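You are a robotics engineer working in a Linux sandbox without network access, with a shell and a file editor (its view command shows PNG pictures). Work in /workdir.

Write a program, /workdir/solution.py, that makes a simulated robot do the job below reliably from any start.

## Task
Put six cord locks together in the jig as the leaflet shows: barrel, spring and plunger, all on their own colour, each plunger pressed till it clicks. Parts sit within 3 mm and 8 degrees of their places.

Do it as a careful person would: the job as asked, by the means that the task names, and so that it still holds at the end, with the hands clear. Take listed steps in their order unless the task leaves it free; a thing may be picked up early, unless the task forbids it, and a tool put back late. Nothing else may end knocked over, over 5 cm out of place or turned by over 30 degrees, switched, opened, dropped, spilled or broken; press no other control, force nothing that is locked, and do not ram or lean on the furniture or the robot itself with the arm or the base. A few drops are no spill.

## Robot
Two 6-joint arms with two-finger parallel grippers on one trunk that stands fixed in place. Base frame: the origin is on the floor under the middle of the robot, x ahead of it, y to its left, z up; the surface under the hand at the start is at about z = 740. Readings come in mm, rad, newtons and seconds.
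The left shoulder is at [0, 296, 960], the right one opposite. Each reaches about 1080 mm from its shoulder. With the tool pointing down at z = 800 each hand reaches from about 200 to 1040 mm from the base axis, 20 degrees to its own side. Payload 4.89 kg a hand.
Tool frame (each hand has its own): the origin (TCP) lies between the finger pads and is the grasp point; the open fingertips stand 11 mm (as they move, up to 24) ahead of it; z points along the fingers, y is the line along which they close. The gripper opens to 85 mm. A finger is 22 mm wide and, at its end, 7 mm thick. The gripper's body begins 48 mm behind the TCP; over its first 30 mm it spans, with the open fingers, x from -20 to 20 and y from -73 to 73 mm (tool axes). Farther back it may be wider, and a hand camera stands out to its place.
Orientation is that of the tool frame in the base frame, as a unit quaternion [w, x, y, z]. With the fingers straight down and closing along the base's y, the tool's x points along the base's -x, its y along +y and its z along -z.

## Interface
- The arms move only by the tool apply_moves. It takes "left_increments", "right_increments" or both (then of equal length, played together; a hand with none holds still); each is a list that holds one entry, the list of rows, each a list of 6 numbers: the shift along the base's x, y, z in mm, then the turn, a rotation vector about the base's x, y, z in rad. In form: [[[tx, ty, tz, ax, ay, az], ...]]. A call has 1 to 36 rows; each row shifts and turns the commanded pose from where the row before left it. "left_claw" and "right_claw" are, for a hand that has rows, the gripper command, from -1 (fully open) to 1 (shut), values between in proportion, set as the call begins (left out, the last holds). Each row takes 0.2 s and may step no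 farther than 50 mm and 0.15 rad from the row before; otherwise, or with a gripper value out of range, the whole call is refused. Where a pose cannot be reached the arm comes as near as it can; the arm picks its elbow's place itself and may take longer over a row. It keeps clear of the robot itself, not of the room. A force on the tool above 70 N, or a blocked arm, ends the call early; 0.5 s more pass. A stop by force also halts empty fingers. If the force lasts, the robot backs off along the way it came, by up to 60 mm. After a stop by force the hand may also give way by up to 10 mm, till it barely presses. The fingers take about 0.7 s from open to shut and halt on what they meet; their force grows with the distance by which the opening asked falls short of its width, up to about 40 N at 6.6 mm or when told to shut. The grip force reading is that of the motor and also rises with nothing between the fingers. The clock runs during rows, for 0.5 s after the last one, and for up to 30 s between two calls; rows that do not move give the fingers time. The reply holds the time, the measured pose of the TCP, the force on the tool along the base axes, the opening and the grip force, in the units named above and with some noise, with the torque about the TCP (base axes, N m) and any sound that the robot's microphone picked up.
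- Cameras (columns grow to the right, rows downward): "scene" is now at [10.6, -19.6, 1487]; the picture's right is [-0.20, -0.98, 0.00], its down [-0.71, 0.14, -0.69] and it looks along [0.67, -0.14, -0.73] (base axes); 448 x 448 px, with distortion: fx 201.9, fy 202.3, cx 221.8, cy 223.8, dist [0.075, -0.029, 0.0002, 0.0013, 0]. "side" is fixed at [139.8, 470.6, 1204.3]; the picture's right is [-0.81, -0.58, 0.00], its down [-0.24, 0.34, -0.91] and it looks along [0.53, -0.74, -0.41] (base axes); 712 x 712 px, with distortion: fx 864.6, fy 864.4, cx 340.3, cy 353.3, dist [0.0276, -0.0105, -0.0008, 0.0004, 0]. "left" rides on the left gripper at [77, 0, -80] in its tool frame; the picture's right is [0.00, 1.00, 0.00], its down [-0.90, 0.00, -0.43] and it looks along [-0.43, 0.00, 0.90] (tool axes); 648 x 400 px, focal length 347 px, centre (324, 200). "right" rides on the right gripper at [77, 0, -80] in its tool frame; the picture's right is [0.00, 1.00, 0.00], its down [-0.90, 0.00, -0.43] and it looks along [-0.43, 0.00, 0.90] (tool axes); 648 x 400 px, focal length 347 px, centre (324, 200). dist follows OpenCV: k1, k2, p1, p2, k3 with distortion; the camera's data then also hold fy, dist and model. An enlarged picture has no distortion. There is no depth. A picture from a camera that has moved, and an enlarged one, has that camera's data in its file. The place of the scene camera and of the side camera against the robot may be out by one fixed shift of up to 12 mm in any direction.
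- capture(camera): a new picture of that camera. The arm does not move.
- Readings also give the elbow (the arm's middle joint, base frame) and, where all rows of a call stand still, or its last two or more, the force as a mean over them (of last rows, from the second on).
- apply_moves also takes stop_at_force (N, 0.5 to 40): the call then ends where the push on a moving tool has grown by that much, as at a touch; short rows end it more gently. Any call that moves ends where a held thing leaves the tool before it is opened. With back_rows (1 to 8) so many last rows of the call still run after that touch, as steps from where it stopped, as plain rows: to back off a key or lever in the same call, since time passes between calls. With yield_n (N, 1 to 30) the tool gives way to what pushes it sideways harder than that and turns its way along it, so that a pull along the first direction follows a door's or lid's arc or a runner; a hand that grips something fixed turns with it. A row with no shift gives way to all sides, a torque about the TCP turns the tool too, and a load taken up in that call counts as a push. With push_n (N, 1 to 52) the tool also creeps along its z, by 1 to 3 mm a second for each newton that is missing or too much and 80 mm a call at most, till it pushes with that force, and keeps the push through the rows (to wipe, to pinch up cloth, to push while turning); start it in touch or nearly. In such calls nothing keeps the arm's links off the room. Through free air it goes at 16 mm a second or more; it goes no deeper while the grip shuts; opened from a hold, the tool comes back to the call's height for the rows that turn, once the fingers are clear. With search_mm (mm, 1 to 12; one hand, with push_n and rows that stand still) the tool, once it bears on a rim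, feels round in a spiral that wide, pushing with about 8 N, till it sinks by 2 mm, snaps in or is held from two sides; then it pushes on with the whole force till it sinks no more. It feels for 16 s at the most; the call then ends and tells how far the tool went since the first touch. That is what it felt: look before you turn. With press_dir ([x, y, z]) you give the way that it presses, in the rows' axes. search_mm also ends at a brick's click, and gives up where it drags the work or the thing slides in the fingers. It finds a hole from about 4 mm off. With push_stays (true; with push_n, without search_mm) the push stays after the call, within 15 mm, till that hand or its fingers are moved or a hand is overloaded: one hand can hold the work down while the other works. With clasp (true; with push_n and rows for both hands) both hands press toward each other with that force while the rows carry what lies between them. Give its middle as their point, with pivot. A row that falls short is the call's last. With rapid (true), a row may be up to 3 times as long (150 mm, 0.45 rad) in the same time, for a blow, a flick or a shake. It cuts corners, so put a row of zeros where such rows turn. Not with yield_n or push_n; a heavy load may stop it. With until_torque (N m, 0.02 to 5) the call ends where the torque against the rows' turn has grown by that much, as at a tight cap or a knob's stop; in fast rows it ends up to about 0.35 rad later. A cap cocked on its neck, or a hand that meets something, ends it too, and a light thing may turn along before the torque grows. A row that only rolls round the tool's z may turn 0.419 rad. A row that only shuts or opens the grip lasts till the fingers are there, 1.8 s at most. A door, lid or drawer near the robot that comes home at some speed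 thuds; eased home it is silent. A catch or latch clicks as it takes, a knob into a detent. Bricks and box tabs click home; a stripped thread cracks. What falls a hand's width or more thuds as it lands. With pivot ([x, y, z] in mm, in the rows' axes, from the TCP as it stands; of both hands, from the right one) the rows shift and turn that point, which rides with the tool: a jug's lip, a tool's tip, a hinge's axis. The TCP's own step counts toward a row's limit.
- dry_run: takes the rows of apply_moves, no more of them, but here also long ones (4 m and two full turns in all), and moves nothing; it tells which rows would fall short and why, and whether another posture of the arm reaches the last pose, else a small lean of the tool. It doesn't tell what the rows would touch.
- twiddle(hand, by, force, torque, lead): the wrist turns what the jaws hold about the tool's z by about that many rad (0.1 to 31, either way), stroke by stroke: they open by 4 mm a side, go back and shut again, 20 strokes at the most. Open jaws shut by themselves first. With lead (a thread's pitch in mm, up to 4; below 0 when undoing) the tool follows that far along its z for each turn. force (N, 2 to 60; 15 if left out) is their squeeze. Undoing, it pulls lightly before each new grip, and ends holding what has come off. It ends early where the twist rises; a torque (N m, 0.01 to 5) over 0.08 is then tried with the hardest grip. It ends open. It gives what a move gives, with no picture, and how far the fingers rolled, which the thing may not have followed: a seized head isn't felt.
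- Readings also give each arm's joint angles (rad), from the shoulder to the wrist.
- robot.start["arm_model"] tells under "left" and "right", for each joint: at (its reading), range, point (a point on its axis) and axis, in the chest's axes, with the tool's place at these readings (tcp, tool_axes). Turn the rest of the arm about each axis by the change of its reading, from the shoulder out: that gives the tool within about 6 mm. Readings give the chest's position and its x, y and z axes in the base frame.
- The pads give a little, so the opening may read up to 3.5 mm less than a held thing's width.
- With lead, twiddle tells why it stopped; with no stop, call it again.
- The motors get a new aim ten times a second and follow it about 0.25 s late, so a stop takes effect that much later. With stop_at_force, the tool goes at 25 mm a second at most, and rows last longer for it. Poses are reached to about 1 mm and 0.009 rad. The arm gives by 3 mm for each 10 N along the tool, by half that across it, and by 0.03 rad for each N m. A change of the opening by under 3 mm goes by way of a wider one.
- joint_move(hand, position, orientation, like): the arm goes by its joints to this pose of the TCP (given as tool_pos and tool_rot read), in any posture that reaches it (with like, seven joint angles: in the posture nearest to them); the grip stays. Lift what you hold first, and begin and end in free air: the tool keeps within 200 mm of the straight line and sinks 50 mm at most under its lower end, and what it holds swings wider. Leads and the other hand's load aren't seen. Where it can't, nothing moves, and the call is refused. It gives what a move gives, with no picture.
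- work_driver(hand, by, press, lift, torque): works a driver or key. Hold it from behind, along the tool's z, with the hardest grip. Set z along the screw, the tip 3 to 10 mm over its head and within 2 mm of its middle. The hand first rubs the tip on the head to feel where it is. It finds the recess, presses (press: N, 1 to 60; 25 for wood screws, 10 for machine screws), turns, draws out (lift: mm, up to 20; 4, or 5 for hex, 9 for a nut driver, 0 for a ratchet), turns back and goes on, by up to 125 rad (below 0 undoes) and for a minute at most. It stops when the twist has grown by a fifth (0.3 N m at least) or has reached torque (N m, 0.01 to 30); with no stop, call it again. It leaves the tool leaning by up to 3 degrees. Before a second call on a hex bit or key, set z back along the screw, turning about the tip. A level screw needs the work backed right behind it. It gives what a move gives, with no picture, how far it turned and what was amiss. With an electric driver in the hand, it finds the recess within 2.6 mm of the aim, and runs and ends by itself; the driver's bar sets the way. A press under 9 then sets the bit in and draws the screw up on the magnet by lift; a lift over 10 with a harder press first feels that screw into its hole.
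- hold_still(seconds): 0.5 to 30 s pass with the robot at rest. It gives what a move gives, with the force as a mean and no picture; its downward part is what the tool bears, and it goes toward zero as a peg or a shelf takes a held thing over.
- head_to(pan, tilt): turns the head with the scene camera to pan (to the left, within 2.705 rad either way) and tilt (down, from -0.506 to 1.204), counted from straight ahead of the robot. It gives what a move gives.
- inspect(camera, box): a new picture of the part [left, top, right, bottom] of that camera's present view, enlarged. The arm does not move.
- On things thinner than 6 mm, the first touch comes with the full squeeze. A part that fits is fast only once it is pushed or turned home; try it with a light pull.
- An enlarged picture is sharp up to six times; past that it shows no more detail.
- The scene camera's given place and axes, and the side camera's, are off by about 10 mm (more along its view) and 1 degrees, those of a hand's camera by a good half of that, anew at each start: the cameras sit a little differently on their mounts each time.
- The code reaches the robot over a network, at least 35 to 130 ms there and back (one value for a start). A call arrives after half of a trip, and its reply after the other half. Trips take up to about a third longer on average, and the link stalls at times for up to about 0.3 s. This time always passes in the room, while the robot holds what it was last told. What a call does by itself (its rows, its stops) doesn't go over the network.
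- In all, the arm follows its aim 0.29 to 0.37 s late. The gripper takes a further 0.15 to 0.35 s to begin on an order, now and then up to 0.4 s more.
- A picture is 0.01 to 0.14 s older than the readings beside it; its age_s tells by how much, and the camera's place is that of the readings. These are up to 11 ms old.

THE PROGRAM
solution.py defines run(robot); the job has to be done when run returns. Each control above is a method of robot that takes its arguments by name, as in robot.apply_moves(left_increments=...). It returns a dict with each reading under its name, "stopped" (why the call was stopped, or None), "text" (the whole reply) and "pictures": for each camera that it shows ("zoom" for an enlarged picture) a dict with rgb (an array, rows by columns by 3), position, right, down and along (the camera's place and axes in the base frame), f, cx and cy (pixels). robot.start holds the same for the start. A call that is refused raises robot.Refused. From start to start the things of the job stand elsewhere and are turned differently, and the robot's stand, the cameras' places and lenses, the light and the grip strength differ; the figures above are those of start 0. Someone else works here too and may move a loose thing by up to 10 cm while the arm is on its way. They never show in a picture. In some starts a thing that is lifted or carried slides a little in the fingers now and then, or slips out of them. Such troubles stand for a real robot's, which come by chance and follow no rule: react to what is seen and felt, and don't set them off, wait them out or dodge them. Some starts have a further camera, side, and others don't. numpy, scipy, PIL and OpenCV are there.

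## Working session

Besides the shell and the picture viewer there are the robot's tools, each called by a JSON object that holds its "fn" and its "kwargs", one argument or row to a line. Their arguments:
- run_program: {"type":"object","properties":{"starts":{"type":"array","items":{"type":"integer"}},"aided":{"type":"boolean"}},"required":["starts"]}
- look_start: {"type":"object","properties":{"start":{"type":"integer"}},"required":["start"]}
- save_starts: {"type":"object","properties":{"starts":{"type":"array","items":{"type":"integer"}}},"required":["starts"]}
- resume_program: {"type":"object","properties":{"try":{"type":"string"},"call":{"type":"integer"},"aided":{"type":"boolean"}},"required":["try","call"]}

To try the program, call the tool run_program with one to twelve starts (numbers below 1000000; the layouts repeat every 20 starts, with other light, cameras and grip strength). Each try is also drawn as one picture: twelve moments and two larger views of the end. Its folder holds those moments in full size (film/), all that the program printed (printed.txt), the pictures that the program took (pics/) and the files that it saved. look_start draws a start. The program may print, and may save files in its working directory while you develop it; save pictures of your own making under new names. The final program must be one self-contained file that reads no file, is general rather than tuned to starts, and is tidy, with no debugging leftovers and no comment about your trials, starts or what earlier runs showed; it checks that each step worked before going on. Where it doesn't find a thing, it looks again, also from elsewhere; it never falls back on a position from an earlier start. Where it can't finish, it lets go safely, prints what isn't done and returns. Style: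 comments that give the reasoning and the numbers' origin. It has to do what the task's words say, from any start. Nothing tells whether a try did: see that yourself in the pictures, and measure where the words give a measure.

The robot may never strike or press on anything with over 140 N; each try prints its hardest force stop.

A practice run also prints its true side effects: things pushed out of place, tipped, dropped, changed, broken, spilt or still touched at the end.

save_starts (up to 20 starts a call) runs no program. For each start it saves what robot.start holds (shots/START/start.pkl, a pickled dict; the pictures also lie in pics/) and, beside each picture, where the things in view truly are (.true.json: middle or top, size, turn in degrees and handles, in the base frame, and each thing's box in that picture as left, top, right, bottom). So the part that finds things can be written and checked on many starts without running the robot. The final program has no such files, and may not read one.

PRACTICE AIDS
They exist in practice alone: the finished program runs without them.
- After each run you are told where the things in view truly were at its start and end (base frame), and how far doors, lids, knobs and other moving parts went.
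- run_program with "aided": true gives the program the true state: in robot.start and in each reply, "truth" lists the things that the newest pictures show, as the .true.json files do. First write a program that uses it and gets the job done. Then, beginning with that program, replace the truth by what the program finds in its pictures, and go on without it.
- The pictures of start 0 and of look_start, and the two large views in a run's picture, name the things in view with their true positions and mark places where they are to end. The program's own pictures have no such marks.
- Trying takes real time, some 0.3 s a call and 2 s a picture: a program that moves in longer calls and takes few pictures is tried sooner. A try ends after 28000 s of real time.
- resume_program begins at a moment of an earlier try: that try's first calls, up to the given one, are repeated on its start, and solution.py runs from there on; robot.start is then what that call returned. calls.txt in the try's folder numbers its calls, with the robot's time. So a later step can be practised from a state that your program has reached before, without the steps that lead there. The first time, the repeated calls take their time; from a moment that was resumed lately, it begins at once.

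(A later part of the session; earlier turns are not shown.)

{"fn": "run_program", "kwargs": {
  "starts": [39,60,61,62,63,64,65,66,67,68],
  "aided": true
}}

```text
start 39: the program ran to its end; ended at 1016 s after 611 calls; force stops 0; side effects: none; picture: runs/026_start39/film.png
truly, at the start (base frame, mm): lock barrel middle [864.0, -21.0, 758.0], turned -118.0 degrees; barrel spring middle [646.0, -171.0, 750.0], turned -84.0 degrees; lock barrel middle [581.0, -168.0, 758.0], turned 120.0 degrees; barrel spring middle [852.0, -392.0, 750.0], turned -128.0 degrees; lock barrel middle [833.0, -268.0, 758.0], turned 132.0 degrees; barrel spring middle [875.0, -297.0, 750.0], turned -113.0 degrees; lock barrel middle [674.0, -325.0, 758.0], turned -112.0 degrees; barrel spring middle [582.0, -5.0, 750.0], turned 29.0 degrees; lock barrel middle [635.0, 107.0, 758.0], turned 83.0 degrees; barrel spring middle [545.0, -251.0, 750.0], turned 53.0 degrees; lock barrel middle [821.0, -210.0, 758.0], turned 0.0 degrees; barrel spring middle [734.0, -619.0, 750.0], turned 89.0 degrees; oval plunger middle [549.0, -529.0, 754.0], turned -109.0 degrees; oval plunger middle [773.0, -462.0, 758.0], turned -177.0 degrees; oval plunger middle [901.0, -587.0, 754.0], turned 73.0 degrees; oval plunger middle [522.0, -412.0, 754.0], turned 47.0 degrees
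truly, at the end (base frame, mm): lock barrel middle [771.0, -228.0, 764.0], turned -90.0 degrees; barrel spring middle [771.0, -332.0, 758.0], turned -102.0 degrees; lock barrel middle [719.0, -280.0, 764.0], turned 90.0 degrees; barrel spring middle [719.0, -279.0, 758.0], turned -144.0 degrees; lock barrel middle [719.0, -332.0, 764.0], turned 90.0 degrees; barrel spring middle [718.0, -332.0, 758.0], turned -107.0 degrees; lock barrel middle [719.0, -228.0, 764.0], turned -89.0 degrees; barrel spring middle [719.0, -228.0, 758.0], turned 41.0 degrees; lock barrel middle [771.0, -280.0, 764.0], turned 90.0 degrees; barrel spring middle [772.0, -280.0, 758.0], turned 67.0 degrees; lock barrel middle [771.0, -332.0, 764.0], turned -90.0 degrees; barrel spring middle [771.0, -228.0, 758.0], turned 103.0 degrees; oval plunger middle [771.0, -228.0, 783.0], turned -90.0 degrees; oval plunger middle [719.0, -280.0, 783.0], turned -90.0 degrees; oval plunger middle [771.0, -332.0, 783.0], turned 90.0 degrees; oval plunger middle [719.0, -228.0, 783.0], turned 90.0 degrees
422 Looking again, as the black plunger is not in the fingers.
612 All six cord locks are put together.

start 60: the program ran to its end; ended at 1259 s after 795 calls; force stops 0; side effects: none; picture: runs/026_start60/film.png
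truly, at the start (base frame, mm): lock barrel middle [642.0, -355.0, 758.0], turned -97.0 degrees; barrel spring middle [563.0, -321.0, 750.0], turned 96.0 degrees; lock barrel middle [639.0, -119.0, 758.0], turned 31.0 degrees; barrel spring middle [803.0, -115.0, 750.0], turned -146.0 degrees; lock barrel middle [611.0, 123.0, 758.0], turned -105.0 degrees; barrel spring middle [884.0, -288.0, 750.0], turned 89.0 degrees; lock barrel middle [533.0, -212.0, 758.0], turned 79.0 degrees; barrel spring middle [867.0, -115.0, 750.0], turned 60.0 degrees; lock barrel middle [549.0, -26.0, 758.0], turned 32.0 degrees; barrel spring middle [708.0, -115.0, 750.0], turned 7.0 degrees; lock barrel middle [534.0, -75.0, 758.0], turned 174.0 degrees; barrel spring middle [721.0, -361.0, 750.0], turned -30.0 degrees; oval plunger middle [841.0, -295.0, 754.0], turned 102.0 degrees; oval plunger middle [596.0, -332.0, 754.0], turned 76.0 degrees; oval plunger middle [770.0, -407.0, 758.0], turned 10.0 degrees; oval plunger middle [527.0, -417.0, 754.0], turned -166.0 degrees
truly, at the end (base frame, mm): lock barrel middle [719.0, -178.0, 764.0], turned -90.0 degrees; barrel spring middle [772.0, -178.0, 758.0], turned 105.0 degrees; lock barrel middle [719.0, -230.0, 764.0], turned 89.0 degrees; barrel spring middle [771.0, -283.0, 758.0], turned -168.0 degrees; lock barrel middle [771.0, -282.0, 764.0], turned -90.0 degrees; barrel spring middle [771.0, -230.0, 758.0], turned 109.0 degrees; lock barrel middle [771.0, -178.0, 764.0], turned 89.0 degrees; barrel spring middle [719.0, -178.0, 758.0], turned 34.0 degrees; lock barrel middle [771.0, -231.0, 764.0], turned 90.0 degrees; barrel spring middle [719.0, -283.0, 758.0], turned -20.0 degrees; lock barrel middle [719.0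, -283.0, 764.0], turned 89.0 degrees; barrel spring middle [719.0, -229.0, 758.0], turned -16.0 degrees; oval plunger middle [719.0, -178.0, 783.0], turned 90.0 degrees; oval plunger middle [719.0, -230.0, 783.0], turned 89.0 degrees; oval plunger middle [719.0, -283.0, 783.0], turned 89.0 degrees; oval plunger middle [771.0, -178.0, 783.0], turned -91.0 degrees
209 The blue barrel has slid in the fingers and is taken afresh.
445 Looking again, as the black plunger is not in the fingers.
504 The black plunger has slid in the fingers and is taken afresh.
603 Looking again, as the red plunger has slipped.
688 Looking again, as the black plunger has slipped.
796 All six cord locks are put together.

start 61: the program ran to its end; ended at 1385 s after 881 calls; force stops 0; side effects: none; picture: runs/026_start61/film.png
truly, at the start (base frame, mm): lock barrel middle [887.0, 68.0, 758.0], turned 105.0 degrees; barrel spring middle [706.0, -124.0, 750.0], turned 96.0 degrees; lock barrel middle [566.0, -116.0, 758.0], turned 157.0 degrees; barrel spring middle [847.0, -185.0, 750.0], turned 177.0 degrees; lock barrel middle [555.0, -59.0, 758.0], turned 101.0 degrees; barrel spring middle [818.0, -336.0, 750.0], turned -107.0 degrees; lock barrel middle [653.0, -123.0, 758.0], turned 120.0 degrees; barrel spring middle [528.0, -314.0, 750.0], turned 109.0 degrees; lock barrel middle [756.0, -27.0, 762.0], turned 128.0 degrees; barrel spring middle [842.0, 31.0, 750.0], turned -40.0 degrees; lock barrel middle [680.0, -242.0, 758.0], turned -136.0 degrees; barrel spring middle [842.0, -291.0, 750.0], turned 93.0 degrees; oval plunger middle [818.0, -230.0, 754.0], turned -30.0 degrees; oval plunger middle [519.0, -395.0, 754.0], turned -26.0 degrees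; oval plunger middle [573.0, -333.0, 754.0], turned 78.0 degrees; oval plunger middle [624.0, -328.0, 754.0], turned 96.0 degrees
truly, at the end (base frame, mm): lock barrel middle [771.0, -178.0, 764.0], turned 89.0 degrees; barrel spring middle [770.0, -283.0, 758.0], turned 113.0 degrees; lock barrel middle [719.0, -230.0, 764.0], turned 90.0 degrees; barrel spring middle [719.0, -282.0, 758.0], turned 161.0 degrees; lock barrel middle [771.0, -282.0, 764.0], turned 90.0 degrees; barrel spring middle [771.0, -230.0, 758.0], turned -101.0 degrees; lock barrel middle [719.0, -178.0, 764.0], turned 90.0 degrees; barrel spring middle [719.0, -178.0, 758.0], turned 103.0 degrees; lock barrel middle [771.0, -230.0, 764.0], turned -90.0 degrees; barrel spring middle [771.0, -178.0, 758.0], turned -32.0 degrees; lock barrel middle [719.0, -282.0, 764.0], turned -91.0 degrees; barrel spring middle [719.0, -230.0, 758.0], turned 88.0 degrees; oval plunger middle [719.0, -178.0, 783.0], turned -91.0 degrees; oval plunger middle [771.0, -230.0, 783.0], turned -90.0 degrees; oval plunger middle [719.0, -282.0, 783.0], turned 89.0 degrees; oval plunger middle [771.0, -178.0, 783.0], turned 90.0 degrees
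176 Looking again, as the black barrel is not in the fingers.
241 Looking again, as the blue barrel has slipped.
454 Looking again, as the steel spring has slipped.
607 Looking again, as the black plunger has slipped.
689 Looking again, as the red plunger is no longer where it was.
740 Looking again, as the red plunger has slipped.
882 All six cord locks are put together.

start 62: the program ran to its end; ended at 842 s after 518 calls; force stops 0; side effects: none; picture: runs/026_start62/film.png
truly, at the start (base frame, mm): lock barrel middle [799.0, -39.0, 758.0], turned -105.0 degrees; barrel spring middle [754.0, -339.0, 750.0], turned 45.0 degrees; lock barrel middle [492.0, -92.0, 758.0], turned 168.0 degrees; barrel spring middle [787.0, -127.0, 750.0], turned -40.0 degrees; lock barrel middle [573.0, -108.0, 758.0], turned 177.0 degrees; barrel spring middle [471.0, -190.0, 750.0], turned -100.0 degrees; lock barrel middle [834.0, 82.0, 758.0], turned 70.0 degrees; barrel spring middle [495.0, -395.0, 750.0], turned 115.0 degrees; lock barrel middle [780.0, 69.0, 758.0], turned 31.0 degrees; barrel spring middle [577.0, -324.0, 750.0], turned -27.0 degrees; lock barrel middle [723.0, -11.0, 762.0], turned 156.0 degrees; barrel spring middle [616.0, -138.0, 750.0], turned 133.0 degrees; oval plunger middle [804.0, -223.0, 754.0], turned -165.0 degrees; oval plunger middle [699.0, -340.0, 754.0], turned 93.0 degrees; oval plunger middle [642.0, -334.0, 754.0], turned 170.0 degrees; oval plunger middle [499.0, -334.0, 754.0], turned -43.0 degrees
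truly, at the end (base frame, mm): lock barrel middle [669.0, -178.0, 764.0], turned -90.0 degrees; barrel spring middle [721.0, -283.0, 758.0], turned 68.0 degrees; lock barrel middle [669.0, -230.0, 764.0], turned 90.0 degrees; barrel spring middle [669.0, -230.0, 758.0], turned -96.0 degrees; lock barrel middle [669.0, -282.0, 764.0], turned 91.0 degrees; barrel spring middle [668.0, -179.0, 758.0], turned -130.0 degrees; lock barrel middle [721.0, -178.0, 764.0], turned 90.0 degrees; barrel spring middle [721.0, -178.0, 758.0], turned 134.0 degrees; lock barrel middle [721.0, -230.0, 764.0], turned 91.0 degrees; barrel spring middle [722.0, -230.0, 758.0], turned -44.0 degrees; lock barrel middle [721.0, -282.0, 764.0], turned 90.0 degrees; barrel spring middle [668.0, -281.0, 758.0], turned 123.0 degrees; oval plunger middle [669.0, -178.0, 783.0], turned -90.0 degrees; oval plunger middle [669.0, -230.0, 783.0], turned 90.0 degrees; oval plunger middle [669.0, -282.0, 783.0], turned 91.0 degrees; oval plunger middle [721.0, -178.0, 783.0], turned -90.0 degrees
519 All six cord locks are put together.

start 63: the program ran to its end; ended at 1431 s after 914 calls; force stops 0; side effects: none; picture: runs/026_start63/film.png
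truly, at the start (base frame, mm): lock barrel middle [667.0, 160.0, 758.0], turned -127.0 degrees; barrel spring middle [416.0, -409.0, 750.0], turned 69.0 degrees; lock barrel middle [464.0, 3.0, 758.0], turned -110.0 degrees; barrel spring middle [608.0, -94.0, 750.0], turned -51.0 degrees; lock barrel middle [445.0, -45.0, 758.0], turned -91.0 degrees; barrel spring middle [755.0, -412.0, 750.0], turned 1.0 degrees; lock barrel middle [599.0, 35.0, 762.0], turned -38.0 degrees; barrel spring middle [783.0, -23.0, 750.0], turned 169.0 degrees; lock barrel middle [766.0, -81.0, 758.0], turned 74.0 degrees; barrel spring middle [566.0, -283.0, 750.0], turned -78.0 degrees; lock barrel middle [423.0, -121.0, 758.0], turned -33.0 degrees; barrel spring middle [425.0, -328.0, 750.0], turned 49.0 degrees; oval plunger middle [741.0, -292.0, 754.0], turned 158.0 degrees; oval plunger middle [497.0, -527.0, 754.0], turned 177.0 degrees; oval plunger middle [419.0, -452.0, 754.0], turned -125.0 degrees; oval plunger middle [583.0, -247.0, 754.0], turned 65.0 degrees
truly, at the end (base frame, mm): lock barrel middle [671.0, -128.0, 764.0], turned -91.0 degrees; barrel spring middle [671.0, -180.0, 758.0], turned 151.0 degrees; lock barrel middle [671.0, -180.0, 764.0], turned -90.0 degrees; barrel spring middle [620.0, -128.0, 758.0], turned 36.0 degrees; lock barrel middle [671.0, -232.0, 764.0], turned -90.0 degrees; barrel spring middle [671.0, -128.0, 758.0], turned -3.0 degrees; lock barrel middle [619.0, -128.0, 764.0], turned -91.0 degrees; barrel spring middle [672.0, -232.0, 758.0], turned -179.0 degrees; lock barrel middle [619.0, -180.0, 764.0], turned 90.0 degrees; barrel spring middle [619.0, -232.0, 758.0], turned -86.0 degrees; lock barrel middle [619.0,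 -232.0, 764.0], turned -88.0 degrees; barrel spring middle [619.0, -179.0, 758.0], turned 40.0 degrees; oval plunger middle [671.0, -128.0, 783.0], turned 89.0 degrees; oval plunger middle [671.0, -180.0, 783.0], turned 90.0 degrees; oval plunger middle [671.0, -232.0, 783.0], turned -90.0 degrees; oval plunger middle [619.0, -128.0, 783.0], turned 90.0 degrees
195 Looking again, as the blue barrel has slipped.
326 Looking again, as the steel spring has slipped.
442 Looking again, as the steel spring has slipped.
464 Looking again, as a part is not where it was put down.
625 Looking again, as the black plunger has slipped.
691 The black plunger has slid in the fingers and is taken afresh.
915 All six cord locks are put together.

start 64: the program ran to its end; ended at 1786 s after 1059 calls; force stops 0; side effects: none; picture: runs/026_start64/film.png
truly, at the start (base frame, mm): lock barrel middle [488.0, 163.0, 758.0], turned -56.0 degrees; barrel spring middle [757.0, -171.0, 750.0], turned -102.0 degrees; lock barrel middle [475.0, 16.0, 758.0], turned -112.0 degrees; barrel spring middle [673.0, -95.0, 750.0], turned -163.0 degrees; lock barrel middle [466.0, -61.0, 758.0], turned 10.0 degrees; barrel spring middle [770.0, -390.0, 750.0], turned -37.0 degrees; lock barrel middle [624.0, 163.0, 758.0], turned 111.0 degrees; barrel spring middle [545.0, -280.0, 750.0], turned -39.0 degrees; lock barrel middle [416.0, -88.0, 758.0], turned -90.0 degrees; barrel spring middle [687.0, -284.0, 750.0], turned 124.0 degrees; lock barrel middle [780.0, -217.0, 758.0], turned -178.0 degrees; barrel spring middle [464.0, -360.0, 750.0], turned 135.0 degrees; oval plunger middle [427.0, -349.0, 754.0], turned 142.0 degrees; oval plunger middle [731.0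, -269.0, 754.0], turned 48.0 degrees; oval plunger middle [532.0, -383.0, 758.0], turned -101.0 degrees; oval plunger middle [427.0, -244.0, 754.0], turned 103.0 degrees
truly, at the end (base frame, mm): lock barrel middle [671.0, -128.0, 764.0], turned -89.0 degrees; barrel spring middle [671.0, -232.0, 758.0], turned -69.0 degrees; lock barrel middle [671.0, -180.0, 764.0], turned -90.0 degrees; barrel spring middle [745.0, -181.0, 750.0], turned -167.0 degrees; lock barrel middle [671.0, -232.0, 764.0], turned 92.0 degrees; barrel spring middle [671.0, -180.0, 758.0], turned -32.0 degrees; lock barrel middle [619.0, -128.0, 764.0], turned 90.0 degrees; barrel spring middle [619.0, -180.0, 758.0], turned -16.0 degrees; lock barrel middle [619.0, -180.0, 764.0], turned -90.0 degrees; barrel spring middle [618.0, -232.0, 758.0], turned 105.0 degrees; lock barrel middle [619.0, -232.0, 764.0], turned -91.0 degrees; barrel spring middle [619.0, -128.0, 758.0], turned 119.0 degrees; oval plunger middle [427.0, -349.0, 754.0], turned 142.0 degrees; oval plunger middle [619.0, -180.0, 783.0], turned 91.0 degrees; oval plunger middle [619.0, -232.0, 783.0], turned -91.0 degrees; oval plunger middle [619.0, -128.0, 783.0], turned 92.0 degrees
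213 Looking again, as the blue barrel has slipped.
337 Looking again, as the steel spring has slipped.
412 Looking again, as the steel spring has slipped.
717 Looking again, as the steel spring has slipped.
784 Looking again, as the black plunger is not in the fingers.
885 Looking again, as the black plunger is not in the fingers.
1060 Not done: the spring of a red lock, the plunger of a red lock.

start 65: the program ran to its end; ended at 1690 s after 1037 calls; force stops 0; side effects: none; picture: runs/026_start65/film.png
truly, at the start (base frame, mm): lock barrel middle [560.0, -285.0, 758.0], turned 162.0 degrees; barrel spring middle [540.0, -79.0, 750.0], turned -140.0 degrees; lock barrel middle [485.0, 30.0, 758.0], turned -31.0 degrees; barrel spring middle [485.0, -343.0, 750.0], turned 117.0 degrees; lock barrel middle [603.0, -11.0, 762.0], turned 12.0 degrees; barrel spring middle [729.0, -158.0, 750.0], turned 166.0 degrees; lock barrel middle [661.0, 156.0, 758.0], turned -80.0 degrees; barrel spring middle [751.0, -94.0, 750.0], turned -134.0 degrees; lock barrel middle [468.0, -48.0, 758.0], turned 113.0 degrees; barrel spring middle [562.0, -246.0, 750.0], turned -95.0 degrees; lock barrel middle [706.0, -87.0, 758.0], turned 13.0 degrees; barrel spring middle [468.0, -311.0, 750.0], turned 77.0 degrees; oval plunger middle [639.0, -298.0, 754.0], turned 85.0 degrees; oval plunger middle [568.0, -521.0, 754.0], turned 177.0 degrees; oval plunger middle [774.0, -212.0, 754.0], turned -19.0 degrees; oval plunger middle [464.0, -394.0, 754.0], turned -137.0 degrees
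truly, at the end (base frame, mm): lock barrel middle [619.0, -128.0, 764.0], turned 91.0 degrees; barrel spring middle [619.0, -180.0, 758.0], turned -136.0 degrees; lock barrel middle [671.0, -180.0, 764.0], turned -91.0 degrees; barrel spring middle [619.0, -129.0, 758.0], turned 123.0 degrees; lock barrel middle [671.0, -232.0, 764.0], turned 90.0 degrees; barrel spring middle [671.0, -127.0, 758.0], turned 111.0 degrees; lock barrel middle [671.0, -128.0, 764.0], turned -90.0 degrees; barrel spring middle [672.0, -232.0, 758.0], turned -140.0 degrees; lock barrel middle [619.0, -180.0, 764.0], turned 90.0 degrees; barrel spring middle [619.0, -232.0, 758.0], turned -95.0 degrees; lock barrel middle [619.0, -232.0, 764.0], turned 89.0 degrees; barrel spring middle [671.0, -181.0, 758.0], turned 63.0 degrees; oval plunger middle [619.0, -128.0, 783.0], turned 89.0 degrees; oval plunger middle [671.0, -180.0, 783.0], turned 89.0 degrees; oval plunger middle [619.0, -232.0, 783.0], turned -89.0 degrees; oval plunger middle [671.0, -128.0, 783.0], turned -90.0 degrees
180 Looking again, as the black barrel has slipped.
258 Looking again, as the red barrel is not in the fingers.
344 Looking again, as the black barrel has slipped.
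410 Looking again, as the black barrel has slipped.
487 Looking again, as the black barrel does not go into its place.
556 Looking again, as the steel spring is no longer where it was.
1038 All six cord locks are put together.

start 66: the program ran to its end; ended at 4082 s after 2000 calls; force stops 0; side effects: none; picture: runs/026_start66/film.png
truly, at the start (base frame, mm): lock barrel middle [847.0, 16.0, 758.0], turned 22.0 degrees; barrel spring middle [872.0, -290.0, 750.0], turned 112.0 degrees; lock barrel middle [661.0, -166.0, 758.0], turned 57.0 degrees; barrel spring middle [527.0, -231.0, 750.0], turned 114.0 degrees; lock barrel middle [676.0, -107.0, 762.0], turned 150.0 degrees; barrel spring middle [841.0, -192.0, 750.0], turned -152.0 degrees; lock barrel middle [608.0, 72.0, 758.0], turned 167.0 degrees; barrel spring middle [706.0, -384.0, 750.0], turned 38.0 degrees; lock barrel middle [677.0, -319.0, 758.0], turned -10.0 degrees; barrel spring middle [827.0, -360.0, 750.0], turned 177.0 degrees; lock barrel middle [823.0, 66.0, 758.0], turned -10.0 degrees; barrel spring middle [592.0, -411.0, 750.0], turned 49.0 degrees; oval plunger middle [802.0, -453.0, 758.0], turned -149.0 degrees; oval plunger middle [576.0, -518.0, 754.0], turned 105.0 degrees; oval plunger middle [727.0, -518.0, 758.0], turned -154.0 degrees; oval plunger middle [865.0, -549.0, 754.0], turned 140.0 degrees
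truly, at the end (base frame, mm): lock barrel middle [719.0, -228.0, 764.0], turned 89.0 degrees; barrel spring middle [872.0, -290.0, 750.0], turned 112.0 degrees; lock barrel middle [771.0, -280.0, 764.0], turned 92.0 degrees; barrel spring middle [527.0, -231.0, 750.0], turned 114.0 degrees; lock barrel middle [719.0, -332.0, 764.0], turned 89.0 degrees; barrel spring middle [841.0, -192.0, 750.0], turned -152.0 degrees; lock barrel middle [771.0, -228.0, 764.0], turned 91.0 degrees; barrel spring middle [706.0, -384.0, 750.0], turned 38.0 degrees; lock barrel middle [719.0, -280.0, 764.0], turned -90.0 degrees; barrel spring middle [859.0, -341.0, 745.0], turned 113.0 degrees; lock barrel middle [163.0, 85.0, 56.0], turned 37.0 degrees; barrel spring middle [592.0, -411.0, 750.0], turned 49.0 degrees; oval plunger middle [802.0, -453.0, 758.0], turned -149.0 degrees; oval plunger middle [576.0, -518.0, 754.0], turned 105.0 degrees; oval plunger middle [727.0, -518.0, 758.0], turned -154.0 degrees; oval plunger middle [865.0, -549.0, 754.0], turned 140.0 degrees
332 Looking again, as the black barrel has slipped.
408 Looking again, as the black barrel has slipped.
480 Looking again, as the black barrel has slipped.
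552 Looking again, as the black barrel has slipped.
CRASH RuntimeError('dev cap on calls')

start 67: the program ran to its end; ended at 1853 s after 1141 calls; force stops 0; side effects: none; picture: runs/026_start67/film.png
truly, at the start (base frame, mm): lock barrel middle [706.0, -105.0, 758.0], turned 177.0 degrees; barrel spring middle [556.0, -314.0, 750.0], turned -75.0 degrees; lock barrel middle [435.0, -116.0, 758.0], turned -71.0 degrees; barrel spring middle [404.0, -165.0, 750.0], turned 143.0 degrees; lock barrel middle [504.0, -49.0, 762.0], turned 170.0 degrees; barrel spring middle [406.0, -51.0, 750.0], turned -39.0 degrees; lock barrel middle [415.0, 5.0, 758.0], turned -180.0 degrees; barrel spring middle [681.0, -146.0, 750.0], turned 6.0 degrees; lock barrel middle [650.0, 103.0, 758.0], turned -106.0 degrees; barrel spring middle [545.0, -129.0, 750.0], turned 160.0 degrees; lock barrel middle [494.0, 64.0, 762.0], turned -11.0 degrees; barrel spring middle [513.0, -129.0, 750.0], turned -46.0 degrees; oval plunger middle [699.0, -251.0, 754.0], turned -129.0 degrees; oval plunger middle [704.0, -493.0, 754.0], turned -27.0 degrees; oval plunger middle [419.0, -357.0, 754.0], turned 140.0 degrees; oval plunger middle [665.0, -338.0, 754.0], turned -35.0 degrees
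truly, at the end (base frame, mm): lock barrel middle [569.0, -178.0, 764.0], turned -90.0 degrees; barrel spring middle [569.0, -282.0, 758.0], turned -88.0 degrees; lock barrel middle [569.0, -230.0, 764.0], turned -90.0 degrees; barrel spring middle [621.0, -282.0, 758.0], turned 133.0 degrees; lock barrel middle [569.0, -282.0, 764.0], turned 90.0 degrees; barrel spring middle [569.0, -230.0, 758.0], turned -39.0 degrees; lock barrel middle [621.0, -178.0, 764.0], turned 90.0 degrees; barrel spring middle [569.0, -177.0, 758.0], turned 171.0 degrees; lock barrel middle [621.0, -230.0, 764.0], turned -90.0 degrees; barrel spring middle [621.0, -230.0, 758.0], turned 3.0 degrees; lock barrel middle [621.0, -282.0, 764.0], turned -90.0 degrees; barrel spring middle [621.0, -178.0, 758.0], turned -42.0 degrees; oval plunger middle [569.0, -178.0, 783.0], turned -90.0 degrees; oval plunger middle [621.0, -230.0, 783.0], turned -90.0 degrees; oval plunger middle [621.0, -282.0, 783.0], turned 89.0 degrees; oval plunger middle [621.0, -178.0, 783.0], turned -89.0 degrees
190 The blue barrel has slid in the fingers and is taken afresh.
252 Looking again, as the red barrel has slipped.
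309 Looking again, as the red barrel has slipped.
380 Looking again, as the red barrel has slipped.
449 Looking again, as the red barrel has slipped.
691 Looking again, as the steel spring has slipped.
1142 All six cord locks are put together.

start 68: the program ran to its end; ended at 1340 s after 835 calls; force stops 0; side effects: none; picture: runs/026_start68/film.png
truly, at the start (base frame, mm): lock barrel middle [577.0, -70.0, 758.0], turned -25.0 degrees; barrel spring middle [426.0, -249.0, 750.0], turned 163.0 degrees; lock barrel middle [494.0, -89.0, 758.0], turned 165.0 degrees; barrel spring middle [760.0, -271.0, 750.0], turned 36.0 degrees; lock barrel middle [457.0, -7.0, 758.0], turned 125.0 degrees; barrel spring middle [756.0, -441.0, 750.0], turned 82.0 degrees; lock barrel middle [422.0, -204.0, 758.0], turned -82.0 degrees; barrel spring middle [752.0, -230.0, 750.0], turned -57.0 degrees; lock barrel middle [647.0, 22.0, 762.0], turned 126.0 degrees; barrel spring middle [737.0, -172.0, 750.0], turned 139.0 degrees; lock barrel middle [647.0, 68.0, 762.0], turned -90.0 degrees; barrel spring middle [571.0, -207.0, 745.0], turned -54.0 degrees; oval plunger middle [561.0, -419.0, 758.0], turned -31.0 degrees; oval plunger middle [709.0, -415.0, 758.0], turned -89.0 degrees; oval plunger middle [511.0, -532.0, 754.0], turned 149.0 degrees; oval plunger middle [439.0, -345.0, 754.0], turned -5.0 degrees
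truly, at the end (base frame, mm): lock barrel middle [619.0, -128.0, 764.0], turned 89.0 degrees; barrel spring middle [672.0, -180.0, 758.0], turned 176.0 degrees; lock barrel middle [619.0, -180.0, 764.0], turned 90.0 degrees; barrel spring middle [619.0, -179.0, 758.0], turned 35.0 degrees; lock barrel middle [671.0, -232.0, 764.0], turned 89.0 degrees; barrel spring middle [670.0, -128.0, 758.0], turned 91.0 degrees; lock barrel middle [671.0, -128.0, 764.0], turned -90.0 degrees; barrel spring middle [670.0, -231.0, 758.0], turned -37.0 degrees; lock barrel middle [671.0, -180.0, 764.0], turned 88.0 degrees; barrel spring middle [619.0, -231.0, 758.0], turned 162.0 degrees; lock barrel middle [619.0, -232.0, 764.0], turned -89.0 degrees; barrel spring middle [619.0, -128.0, 758.0], turned -164.0 degrees; oval plunger middle [671.0, -128.0, 783.0], turned -90.0 degrees; oval plunger middle [671.0, -180.0, 783.0], turned -90.0 degrees; oval plunger middle [671.0, -232.0, 783.0], turned -89.0 degrees; oval plunger middle [619.0, -128.0, 783.0], turned -89.0 degrees
160 Looking again, as the black barrel is not in the fingers.
273 Looking again, as the red barrel has slipped.
598 Looking again, as the black plunger has slipped.
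735 Looking again, as the red plunger has slipped.
836 All six cord locks are put together.
```

```bash
cd /workdir; grep -hE "STOP|HEARD|uncover|insert False" runs/026_*/dev.txt | cut -c1-130; for s in 64; do grep -E "DROP|PRINT|stock|pick steel|examine steel.*-> steel" runs/026_start$s/dev.txt | cut -c1-150 | sed -n '7,80p'; done
```

```text
603 STOP stopped in row 11 (right hand): the held thing left the tool; the commanded pose is now the measured one
760   uncover True
323 HEARD thud
643   uncover True
778 STOP stopped in row 7 (right hand): the held thing left the tool; the commanded pose is now the measured one
341 HEARD thud
487   insert False [0.7 -0.6 6.6] [-2.8 0.2 -1.9] 19.80 
801   uncover True
941   uncover True
549 HEARD thud, thud
691 STOP stopped in row 7 (right hand): the held thing left the tool; the commanded pose is now the measured one
163 stock [] 18 boxes 3
213 DROP blue barrel [0.4 0.0 27.8] t180 y-180.0 [-83.4 27.5 112.6] [1, 1, 0, 0, 0, 0]
213 PRINT Looking again, as the blue barrel has slipped.
247 stock [] 16 boxes 3
322 pick steel spring [672.8 -94.8 750.1] t0 y12.0 lean [0.0 -0.0] hold [1.9 7.2 24.7] 9.40 23.40 to steel spring [618.8 -231.9 786.1] t0 y15.0
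337 DROP steel spring [-7.5 0.0 23.5] t180 y75.0 [-15.5 -18.5 110.1] [1, 1, 1, 1, 1, 1]
337 PRINT Looking again, as the steel spring has slipped.
379 examine steel [630.8 -205.9 754.1] -> steel spring [629.2 -205.8 765.8] t0 y-36.0 0.98
379 stock [] 12 boxes 3
379 pick steel spring [687.0 -283.5 750.1] t0 y-51.0 lean [0.0 -0.0] hold [0.0 0.0 24.7] 9.40 23.40 to steel spring [618.8 -231.9 786.1] t0 y-45.0
398 pick steel spring [756.3 -170.4 750.1] t0 y84.0 lean [0.0 -0.0] hold [-0.0 0.0 24.7] 9.40 23.40 to steel spring [670.8 -231.9 786.1] t0 y90.0
412 DROP steel spring [-0.0 0.0 25.3] t180 y30.0 [25.0 -53.8 113.1] [2, 1, 1, 1, 1, 1]
412 PRINT Looking again, as the steel spring has slipped.
450 stock [] 10 boxes 3
450 pick steel spring [545.0 -280.1 750.1] t0 y141.0 lean [0.0 -0.0] hold [0.0 0.0 24.7] 9.40 23.40 to steel spring [618.8 -179.9 786.1] t0 y135.0
468 pick steel spring [769.7 -389.6 750.1] t0 y147.0 lean [0.0 -0.0] hold [-0.0 0.0 24.7] 9.40 23.40 to steel spring [670.8 -179.9 786.1] t0 y150.0
487 pick steel spring [463.7 -359.9 750.1] t0 y-45.0 lean [0.0 -0.0] hold [0.0 0.0 24.7] 9.40 23.40 to steel spring [618.8 -127.9 786.1] t0 y-45.0
572 examine steel [630.8 -205.9 754.1] -> steel spring [628.9 -205.8 766.3] t0 y-27.0 0.95
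572 stock [] 7 boxes 3
638 examine steel [634.8 -199.9 754.1] -> steel spring [629.0 -205.9 766.1] t0 y-9.0 1.09
638 stock [] 7 boxes 3
704 examine steel [630.8 -205.9 754.1] -> steel spring [628.9 -205.9 766.1] t0 y-42.0 0.96
704 stock [] 7 boxes 3
704 pick steel spring [628.9 -205.9 766.1] t0 y-42.0 lean [0.0 -0.0] hold [7.4 7.4 15.7] 9.40 16.40 to steel spring [744.8 -179.9 750.1] t0 y-42.0
717 DROP steel spring [10.0 0.0 14.7] t180 y-135.0 [52.7 -13.8 110.5] [2, 2, 2, 2, 2, 1]
717 PRINT Looking again, as the steel spring has slipped.
759 examine steel [688.8 -193.9 754.1] -> steel spring [687.7 -193.8 766.3] t0 y18.0 1.02
759 stock [] 7 boxes 3
759 pick steel spring [687.7 -193.8 766.3] t0 y18.0 lean [0.0 -0.0] hold [6.5 -3.8 24.7] 9.40 23.40 to steel spring [744.8 -179.9 750.1] t0 y18.0
777 examine steel [745.2 -180.3 749.9] -> steel spring [744.7 -180.3 750.1] t0 y-3.0 1.21
784 PRINT Looking again, as the black plunger is not in the fingers.
827 stock [] 7 boxes 3
885 PRINT Looking again, as the black plunger is not in the fingers.
922 stock [] 4 boxes 3
978 PRINT Looking again, as the black plunger is no longer where it was.
1012 stock [] 3 boxes 3
1060 PRINT Not done: the spring of a red lock, the plunger of a red lock.
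```

```bash
cd /workdir && awk '$1>=777 && $1<=1060' runs/026_start64/dev.txt | grep -vE "into|4 views|confirm .* barrel|-> None" | cut -c1-160; echo; grep -E "DROP|PRINT|stock|pick" runs/026_start66/dev.txt | cut -c1-150 | sed -n '7,60p'
```

```text
777 examine steel [745.2 -180.3 749.9] -> steel spring [744.7 -180.3 750.1] t0 y-3.0 1.21
777 pick black plunger [531.8 -383.2 757.6] t0 y73.5 lean [0.0 -0.0] hold [0.0 0.0 28.2] 17.00 31.00 to black plunger [618.8 -231.9 783.1] t0 y90.0
780   confirm black plunger [531.8 -383.2 757.6] t0 y73.5 -> [-0.3 0.0 0.0] 0.94
784 PRINT Looking again, as the black plunger is not in the fingers.
827 examine black [630.9 -381.9 754.1] -> black plunger [627.4 -380.6 751.9] t82 y95.6 1.08
827 stock [] 7 boxes 3
827 pick blue plunger [730.5 -269.0 754.1] t0 y46.0 lean [0.0 -0.0] hold [-0.0 0.0 28.2] 17.00 31.00 to blue plunger [618.8 -179.9 783.1] t0 y90.0
830   confirm blue plunger [730.5 -269.0 754.1] t0 y46.0 -> [0.4 -0.5 0.0] 1.03
833   held [-0.3 0.0 28.3] 16.70
839   slide 0.00
840   insert True [-0.4 -0.9 -0.2] [-0.2 0.5 1.4] 16.70 snap
844 pick blue plunger [779.4 -354.8 754.1] t0 y28.5 lean [0.0 -0.0] hold [0.0 0.0 28.2] 17.00 31.00 to blue plunger [670.8 -179.9 783.1] t0 y90.0
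847   confirm blue plunger [779.4 -354.8 754.1] t0 y28.5 -> [-0.1 0.0 0.0] 1.06
850   held [-0.1 0.0 27.7] 16.90
856   slide 0.00
857   insert True [0.8 -0.0 -0.5] [-0.5 -0.5 1.4] 16.90 snap
861 pick red plunger [426.3 -243.6 754.1] t0 y100.0 lean [0.0 -0.0] hold [0.0 0.0 28.2] 17.00 31.00 to red plunger [618.8 -127.9 783.1] t0 y90.0
864   confirm red plunger [426.3 -243.6 754.1] t0 y100.0 -> [0.0 -0.5 0.0] 0.80
867   held [-0.0 0.0 28.2] 17.00
873   slide 0.00
874   insert True [0.5 -0.3 -0.6] [-1.2 0.2 1.9] 17.00 snap
878 pick black plunger [627.4 -380.6 751.9] t82 y95.6 lean [0.3 35.2] hold [0.0 16.1 23.8] 25.00 39.00 to black plunger [774.7 -59.8 754.1] t0 y99.4
881   confirm black plunger [627.4 -380.6 751.9] t82 y95.6 -> [0.6 0.0 0.0] 0.98
885 PRINT Looking again, as the black plunger is not in the fingers.
922 examine black [612.9 -381.9 754.1] -> black plunger [609.2 -377.8 752.0] t87 y28.0 1.04
922 stock [] 4 boxes 3
922 pick black plunger [609.2 -377.8 752.0] t87 y28.0 lean [-3.0 -1.7] hold [-3.0 21.4 0.0] 28.00 42.00 to black plunger [744.8 -239.9 749.1] t90 y-1.5
925   confirm black plunger [609.2 -377.8 752.0] t87 y28.0 -> [-0.1 0.0 0.0] 1.06
928   held [-0.4 0.0 22.5] 28.30
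939 examine black [744.7 -241.5 748.5] -> black plunger [744.2 -240.0 749.1] t80 y-2.8 0.88
939 pick black plunger [744.2 -240.0 749.1] t80 y-2.8 lean [25.3 4.1] hold [-0.0 16.6 20.7] 25.00 39.00 to black plunger [744.8 -119.9 754.1] t0 y-7.6
942   confirm black plunger [744.2 -240.0 749.1] t80 y-2.8 -> [0.0 -1.4 0.0] 0.90
945   held [-7.7 0.0 26.0] 24.10
956 examine black [745.1 -120.0 756.8] -> black plunger [743.2 -119.2 754.1] t0 y5.5 0.94
956 pick black plunger [743.2 -119.2 754.1] t0 y5.5 lean [0.0 -0.0] hold [0.0 0.0 28.2] 17.00 31.00 to black plunger [618.8 -231.9 783.1] t0 y90.0
959   confirm black plunger [743.2 -119.2 754.1] t0 y5.5 -> [-0.5 -0.3 0.0] 0.85
964   held [-0.5 0.0 28.4] 16.60
970   slide 0.00
971   insert True [0.1 -0.5 -0.7] [0.6 0.0 0.5] 16.60 snap
975 pick black plunger [594.9 -441.0 757.2] t0 y58.5 lean [-12.8 7.8] hold [4.8 0.0 28.7] 17.00 31.00 to black plunger [744.8 -239.9 754.1] t0 y58.5
978 PRINT Looking again, as the black plunger is no longer where it was.
1012 examine black [595.0 -438.0 754.1] -> black plunger [594.2 -437.4 757.5] t0 y64.0 1.01
1012 stock [] 3 boxes 3
1012 pick black plunger [594.2 -437.4 757.5] t0 y64.0 lean [-13.5 6.6] hold [4.8 0.0 28.7] 17.00 31.00 to black plunger [744.8 -239.9 754.1] t0 y64.0
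1015   confirm black plunger [594.2 -437.4 757.5] t0 y64.0 -> [-0.2 0.3 0.0] 1.01
1018   held [-2.4 0.0 29.6] 16.90
1029 examine black [746.5 -239.9 753.5] -> black plunger [746.0 -240.1 754.1] t0 y62.5 0.89
1029 pick black plunger [746.0 -240.1 754.1] t0 y62.5 lean [0.0 -0.0] hold [0.0 -0.0 28.2] 17.00 31.00 to black plunger [670.8 -231.9 783.1] t0 y90.0
1032   confirm black plunger [746.0 -240.1 754.1] t0 y62.5 -> [0.1 -0.1 0.0] 0.84
1036   held [-0.4 0.0 28.6] 16.80
1042   slide 0.00
1043   insert True [0.2 -0.3 -0.7] [-0.9 -0.8 2.5] 16.80 snap
1060 PRINT Not done: the spring of a red lock, the plunger of a red lock.

300 pick black barrel [823.4 65.6 758.0] t0 y170.0 lean [-2.6 -14.8] hold [4.8 0.0 29.2] 20.00 34.00 to black barrel [875.0 -389.8 758.0] t0 y170.0
319 pick black barrel [876.4 -391.4 758.0] t0 y169.0 lean [0.0 -0.0] hold [0.0 0.0 27.2] 20.00 34.00 to black barrel [771.0 -331.8 764.0] t0 y90.0
332 DROP black barrel [0.5 0.0 27.6] t180 y-0.0 [25.7 -51.2 111.5] [1, 0, 1, 1, 1, 1]
332 PRINT Looking again, as the black barrel has slipped.
376 stock [] 13 boxes 3
376 pick black barrel [741.5 -386.7 752.9] t100 y-0.2 lean [-0.0 -1.5] hold [0.0 19.3 -20.2] 28.00 42.00 to black barrel [875.0 -389.8 750.1] t90 y-18
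395 pick black barrel [876.0 -388.9 751.6] t92 y180.0 lean [-35.0 -7.4] hold [7.0 16.8 7.0] 27.39 41.39 to black barrel [555.0 -169.7 758.0] t0 y-165.
408 DROP black barrel [3.4 0.0 19.2] t123 y-102.7 [-147.6 65.0 113.2] [1, 0, 1, 1, 1, 1]
408 PRINT Looking again, as the black barrel has slipped.
448 stock [] 13 boxes 3
448 pick black barrel [619.4 -223.3 766.6] t89 y-50.0 lean [28.9 -28.0] hold [0.0 18.5 8.0] 28.00 42.00 to black barrel [555.0 -169.7 758.0] t0 y-54.9
466 pick black barrel [554.9 -169.6 758.0] t0 y130.0 lean [0.0 -0.0] hold [-0.0 -0.0 27.2] 20.00 34.00 to black barrel [771.0 -331.8 764.0] t0 y90.0
480 DROP black barrel [-0.6 0.0 27.6] t180 y-180.0 [24.3 -49.7 111.3] [1, 0, 1, 1, 1, 1]
480 PRINT Looking again, as the black barrel has slipped.
520 stock [] 13 boxes 3
520 pick black barrel [819.2 -348.3 750.5] t89 y-50.0 lean [-31.1 -25.2] hold [-5.2 19.8 0.0] 36.00 50.00 to black barrel [875.0 -389.8 750.2] t90 y-5
538 pick black barrel [874.3 -390.6 750.2] t90 y-49.0 lean [24.9 -24.7] hold [0.0 17.2 7.6] 28.00 42.00 to black barrel [555.0 -169.7 758.0] t0 y-52.0
552 DROP black barrel [3.3 0.0 18.5] t125 y-90.0 [-177.1 120.1 109.1] [1, 0, 1, 1, 1, 1]
552 PRINT Looking again, as the black barrel has slipped.
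877 stock ['black barrel'] 12 boxes 3
1359 stock ['black barrel'] 12 boxes 3
1722 stock ['black barrel'] 12 boxes 3
    self.take_stock()
  File "solution.py", line 1348, in take_stock
```

```bash
cd /workdir && for s in 63 65 67; do echo == $s; grep -E "DROP|PRINT|stock|uncover|insert False|pick .* t([1-9][0-9]+) y.* lean|slide [1-9i]" runs/026_start$s/dev.txt | cut -c1-135; done
```

```text
== 63
148 stock [] 18 boxes 3
195 DROP blue barrel [-0.1 0.0 27.6] t180 y180.0 [-25.9 0.4 112.4] [1, 1, 0, 0, 0, 0]
195 PRINT Looking again, as the blue barrel has slipped.
229 stock [] 16 boxes 3
229 pick blue barrel [614.3 -177.9 768.7] t23 y-91.4 lean [0.9 -20.6] hold [3.1 0.0 32.3] 20.00 34.00 to blue barrel [745.0 -189.9 758.
326 DROP steel spring [-9.2 0.0 20.8] t180 y-45.0 [-31.7 25.8 112.7] [1, 1, 1, 1, 1, 1]
326 PRINT Looking again, as the steel spring has slipped.
368 stock [] 12 boxes 3
442 DROP steel spring [-0.2 0.0 24.7] t180 y60.0 [-25.3 -45.1 112.8] [2, 2, 2, 1, 1, 1]
442 PRINT Looking again, as the steel spring has slipped.
464 PRINT Looking again, as a part is not where it was put down.
507 stock [] 9 boxes 3
507 pick steel spring [759.9 -178.3 745.0] t90 y-15.0 lean [48.3 -12.9] hold [-6.9 18.0 17.0] 9.40 23.40 to steel spring [745.0 -119.9 
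543 pick steel spring [592.9 61.9 748.7] t89 y-71.6 lean [9.7 -33.6] hold [-20.7 -5.6 -13.6] 9.40 23.40 to steel spring [474.9 -60.0 75
625 DROP black plunger [0.2 0.0 30.6] t180 y-180.0 [-25.5 -51.2 111.8] [2, 2, 2, 2, 2, 2]
625 PRINT Looking again, as the black plunger has slipped.
643   uncover True
680 stock [] 6 boxes 3
691   slide 2.00
691 PRINT The black plunger has slid in the fingers and is taken afresh.
778 PRINT Looking again, as the black plunger has slipped.
814 stock [] 3 boxes 3
915 PRINT All six cord locks are put together.
== 65
149 stock [] 18 boxes 3
180 DROP black barrel [-0.3 0.0 27.0] t180 y180.0 [24.4 -53.8 111.3] [1, 0, 0, 0, 0, 0]
180 PRINT Looking again, as the black barrel has slipped.
212 stock [] 17 boxes 3
258 PRINT Looking again, as the red barrel is not in the fingers.
295 stock [] 15 boxes 3
332 pick black barrel [807.4 -77.0 750.9] t88 y82.1 lean [0.8 -15.3] hold [0.0 18.5 -4.2] 28.00 42.00 to black barrel [474.9 -60.5 750.
344 DROP black barrel [-0.4 0.0 19.7] t77 y90.0 [-75.9 115.5 113.7] [1, 0, 1, 1, 1, 1]
344 PRINT Looking again, as the black barrel has slipped.
384 stock [] 13 boxes 3
384 pick black barrel [494.0 12.7 754.7] t89 y13.9 lean [-1.5 -0.1] hold [20.8 3.3 0.0] 36.00 50.00 to black barrel [784.9 -49.9 754.2]
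402 pick black barrel [786.0 -47.7 754.7] t91 y-20.6 lean [37.1 -13.5] hold [19.0 7.9 5.7] 23.06 37.06 to black barrel [474.9 -60.5 758
410 PRINT Looking again, as the black barrel has slipped.
456 stock [] 13 boxes 3
456 pick black barrel [769.9 -49.5 751.6] t92 y8.1 lean [41.2 -4.8] hold [-7.5 18.1 7.1] 27.39 41.39 to black barrel [474.9 -60.5 758.3
487   insert False [0.7 -0.6 6.6] [-2.8 0.2 -1.9] 19.80 
487 PRINT Looking again, as the black barrel does not go into its place.
534 stock [] 13 boxes 3
556 PRINT Looking again, as the steel spring is no longer where it was.
614 stock [] 12 boxes 3
712 pick steel spring [767.1 -107.0 745.0] t90 y-38.9 lean [27.3 -21.9] hold [-13.4 -16.6 -14.0] 9.40 23.40 to steel spring [474.9 -60.
783 DROP black plunger [-0.1 0.0 28.1] t180 y-0.0 [26.0 -52.5 113.0] [3, 2, 2, 2, 2, 2]
783 PRINT Looking again, as the black plunger has slipped.
801   uncover True
836 stock [] 5 boxes 3
923 DROP blue plunger [-0.3 0.0 28.7] t180 y180.0 [-26.8 1.6 113.3] [3, 3, 2, 2, 3, 3]
923 PRINT Looking again, as the blue plunger has slipped.
941   uncover True
970 stock [] 2 boxes 3
1038 PRINT All six cord locks are put together.
== 67
135 stock [] 18 boxes 3
190   slide 3.04
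190 PRINT The blue barrel has slid in the fingers and is taken afresh.
252 DROP red barrel [-0.1 0.0 27.5] t180 y-180.0 [-25.6 51.6 113.7] [1, 1, 1, 1, 0, 0]
252 PRINT Looking again, as the red barrel has slipped.
294 stock [] 14 boxes 3
309 DROP red barrel [-0.0 0.0 27.6] t180 y180.0 [-26.7 51.5 112.1] [1, 1, 1, 1, 0, 0]
309 PRINT Looking again, as the red barrel has slipped.
347 stock [] 14 boxes 3
347 pick red barrel [580.8 -200.9 767.0] t90 y-146.0 lean [-46.4 -29.6] hold [0.0 16.3 25.6] 28.00 42.00 to red barrel [415.2 -109.7 75
380 DROP red barrel [0.4 0.0 27.3] t180 y180.0 [-25.6 51.1 113.3] [1, 1, 1, 1, 0, 0]
380 PRINT Looking again, as the red barrel has slipped.
418 stock [] 14 boxes 3
418 pick red barrel [514.4 -131.1 751.1] t88 y-153.0 lean [-45.6 -20.7] hold [0.0 17.0 23.1] 28.00 42.00 to red barrel [415.2 -109.7 75
449 DROP red barrel [-0.7 0.0 26.9] t180 y-180.0 [-60.1 65.3 111.7] [1, 1, 1, 1, 0, 0]
449 PRINT Looking again, as the red barrel has slipped.
487 stock [] 14 boxes 3
487 pick red barrel [473.7 -104.4 750.5] t90 y-87.0 lean [0.0 -0.5] hold [7.6 18.8 0.0] 36.00 50.00 to red barrel [395.2 -109.7 750.4] 
505 pick red barrel [395.0 -109.2 751.0] t89 y-87.0 lean [4.5 -34.8] hold [0.0 19.7 6.6] 28.00 42.00 to red barrel [394.8 -419.7 758.4]
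628 stock [] 13 boxes 3
628 pick red barrel [557.5 -132.7 751.3] t87 y-174.5 lean [-35.0 -1.6] hold [0.0 19.4 25.1] 28.00 42.00 to red barrel [395.2 -109.7 758
691 PRINT Looking again, as the steel spring has slipped.
733 stock [] 11 boxes 3
778 pick steel spring [523.2 -132.1 745.2] t90 y-171.3 lean [0.4 0.1] hold [-9.8 -19.2 0.0] 20.00 34.00 to steel spring [695.1 -170.1 7
797 pick steel spring [538.7 -130.1 745.2] t89 y13.0 lean [-48.6 -11.7] hold [14.2 -12.7 17.2] 9.40 23.40 to steel spring [395.2 -109.7
800 PRINT Looking again, as the steel spring is no longer where it was.
866 stock [] 9 boxes 3
866 pick steel spring [699.6 -170.3 745.1] t90 y-171.5 lean [54.4 8.1] hold [0.0 -18.2 18.3] 9.40 23.40 to steel spring [715.2 -110.1 7
902 pick steel spring [741.7 -204.9 745.1] t90 y-45.0 lean [-3.4 -34.8] hold [21.5 -0.0 15.4] 9.40 23.40 to steel spring [415.2 -99.7 7
941 pick steel spring [441.2 -151.1 745.1] t90 y82.0 lean [-0.0 -0.0] hold [0.4 21.8 0.0] 20.00 34.00 to steel spring [715.2 -110.1 745
958 pick steel spring [715.7 -109.2 745.1] t90 y82.0 lean [-4.9 -34.7] hold [-3.4 -21.2 13.9] 9.40 23.40 to steel spring [415.2 -99.7 7
1065   slide 1.00
1142 PRINT All six cord locks are put together.
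```

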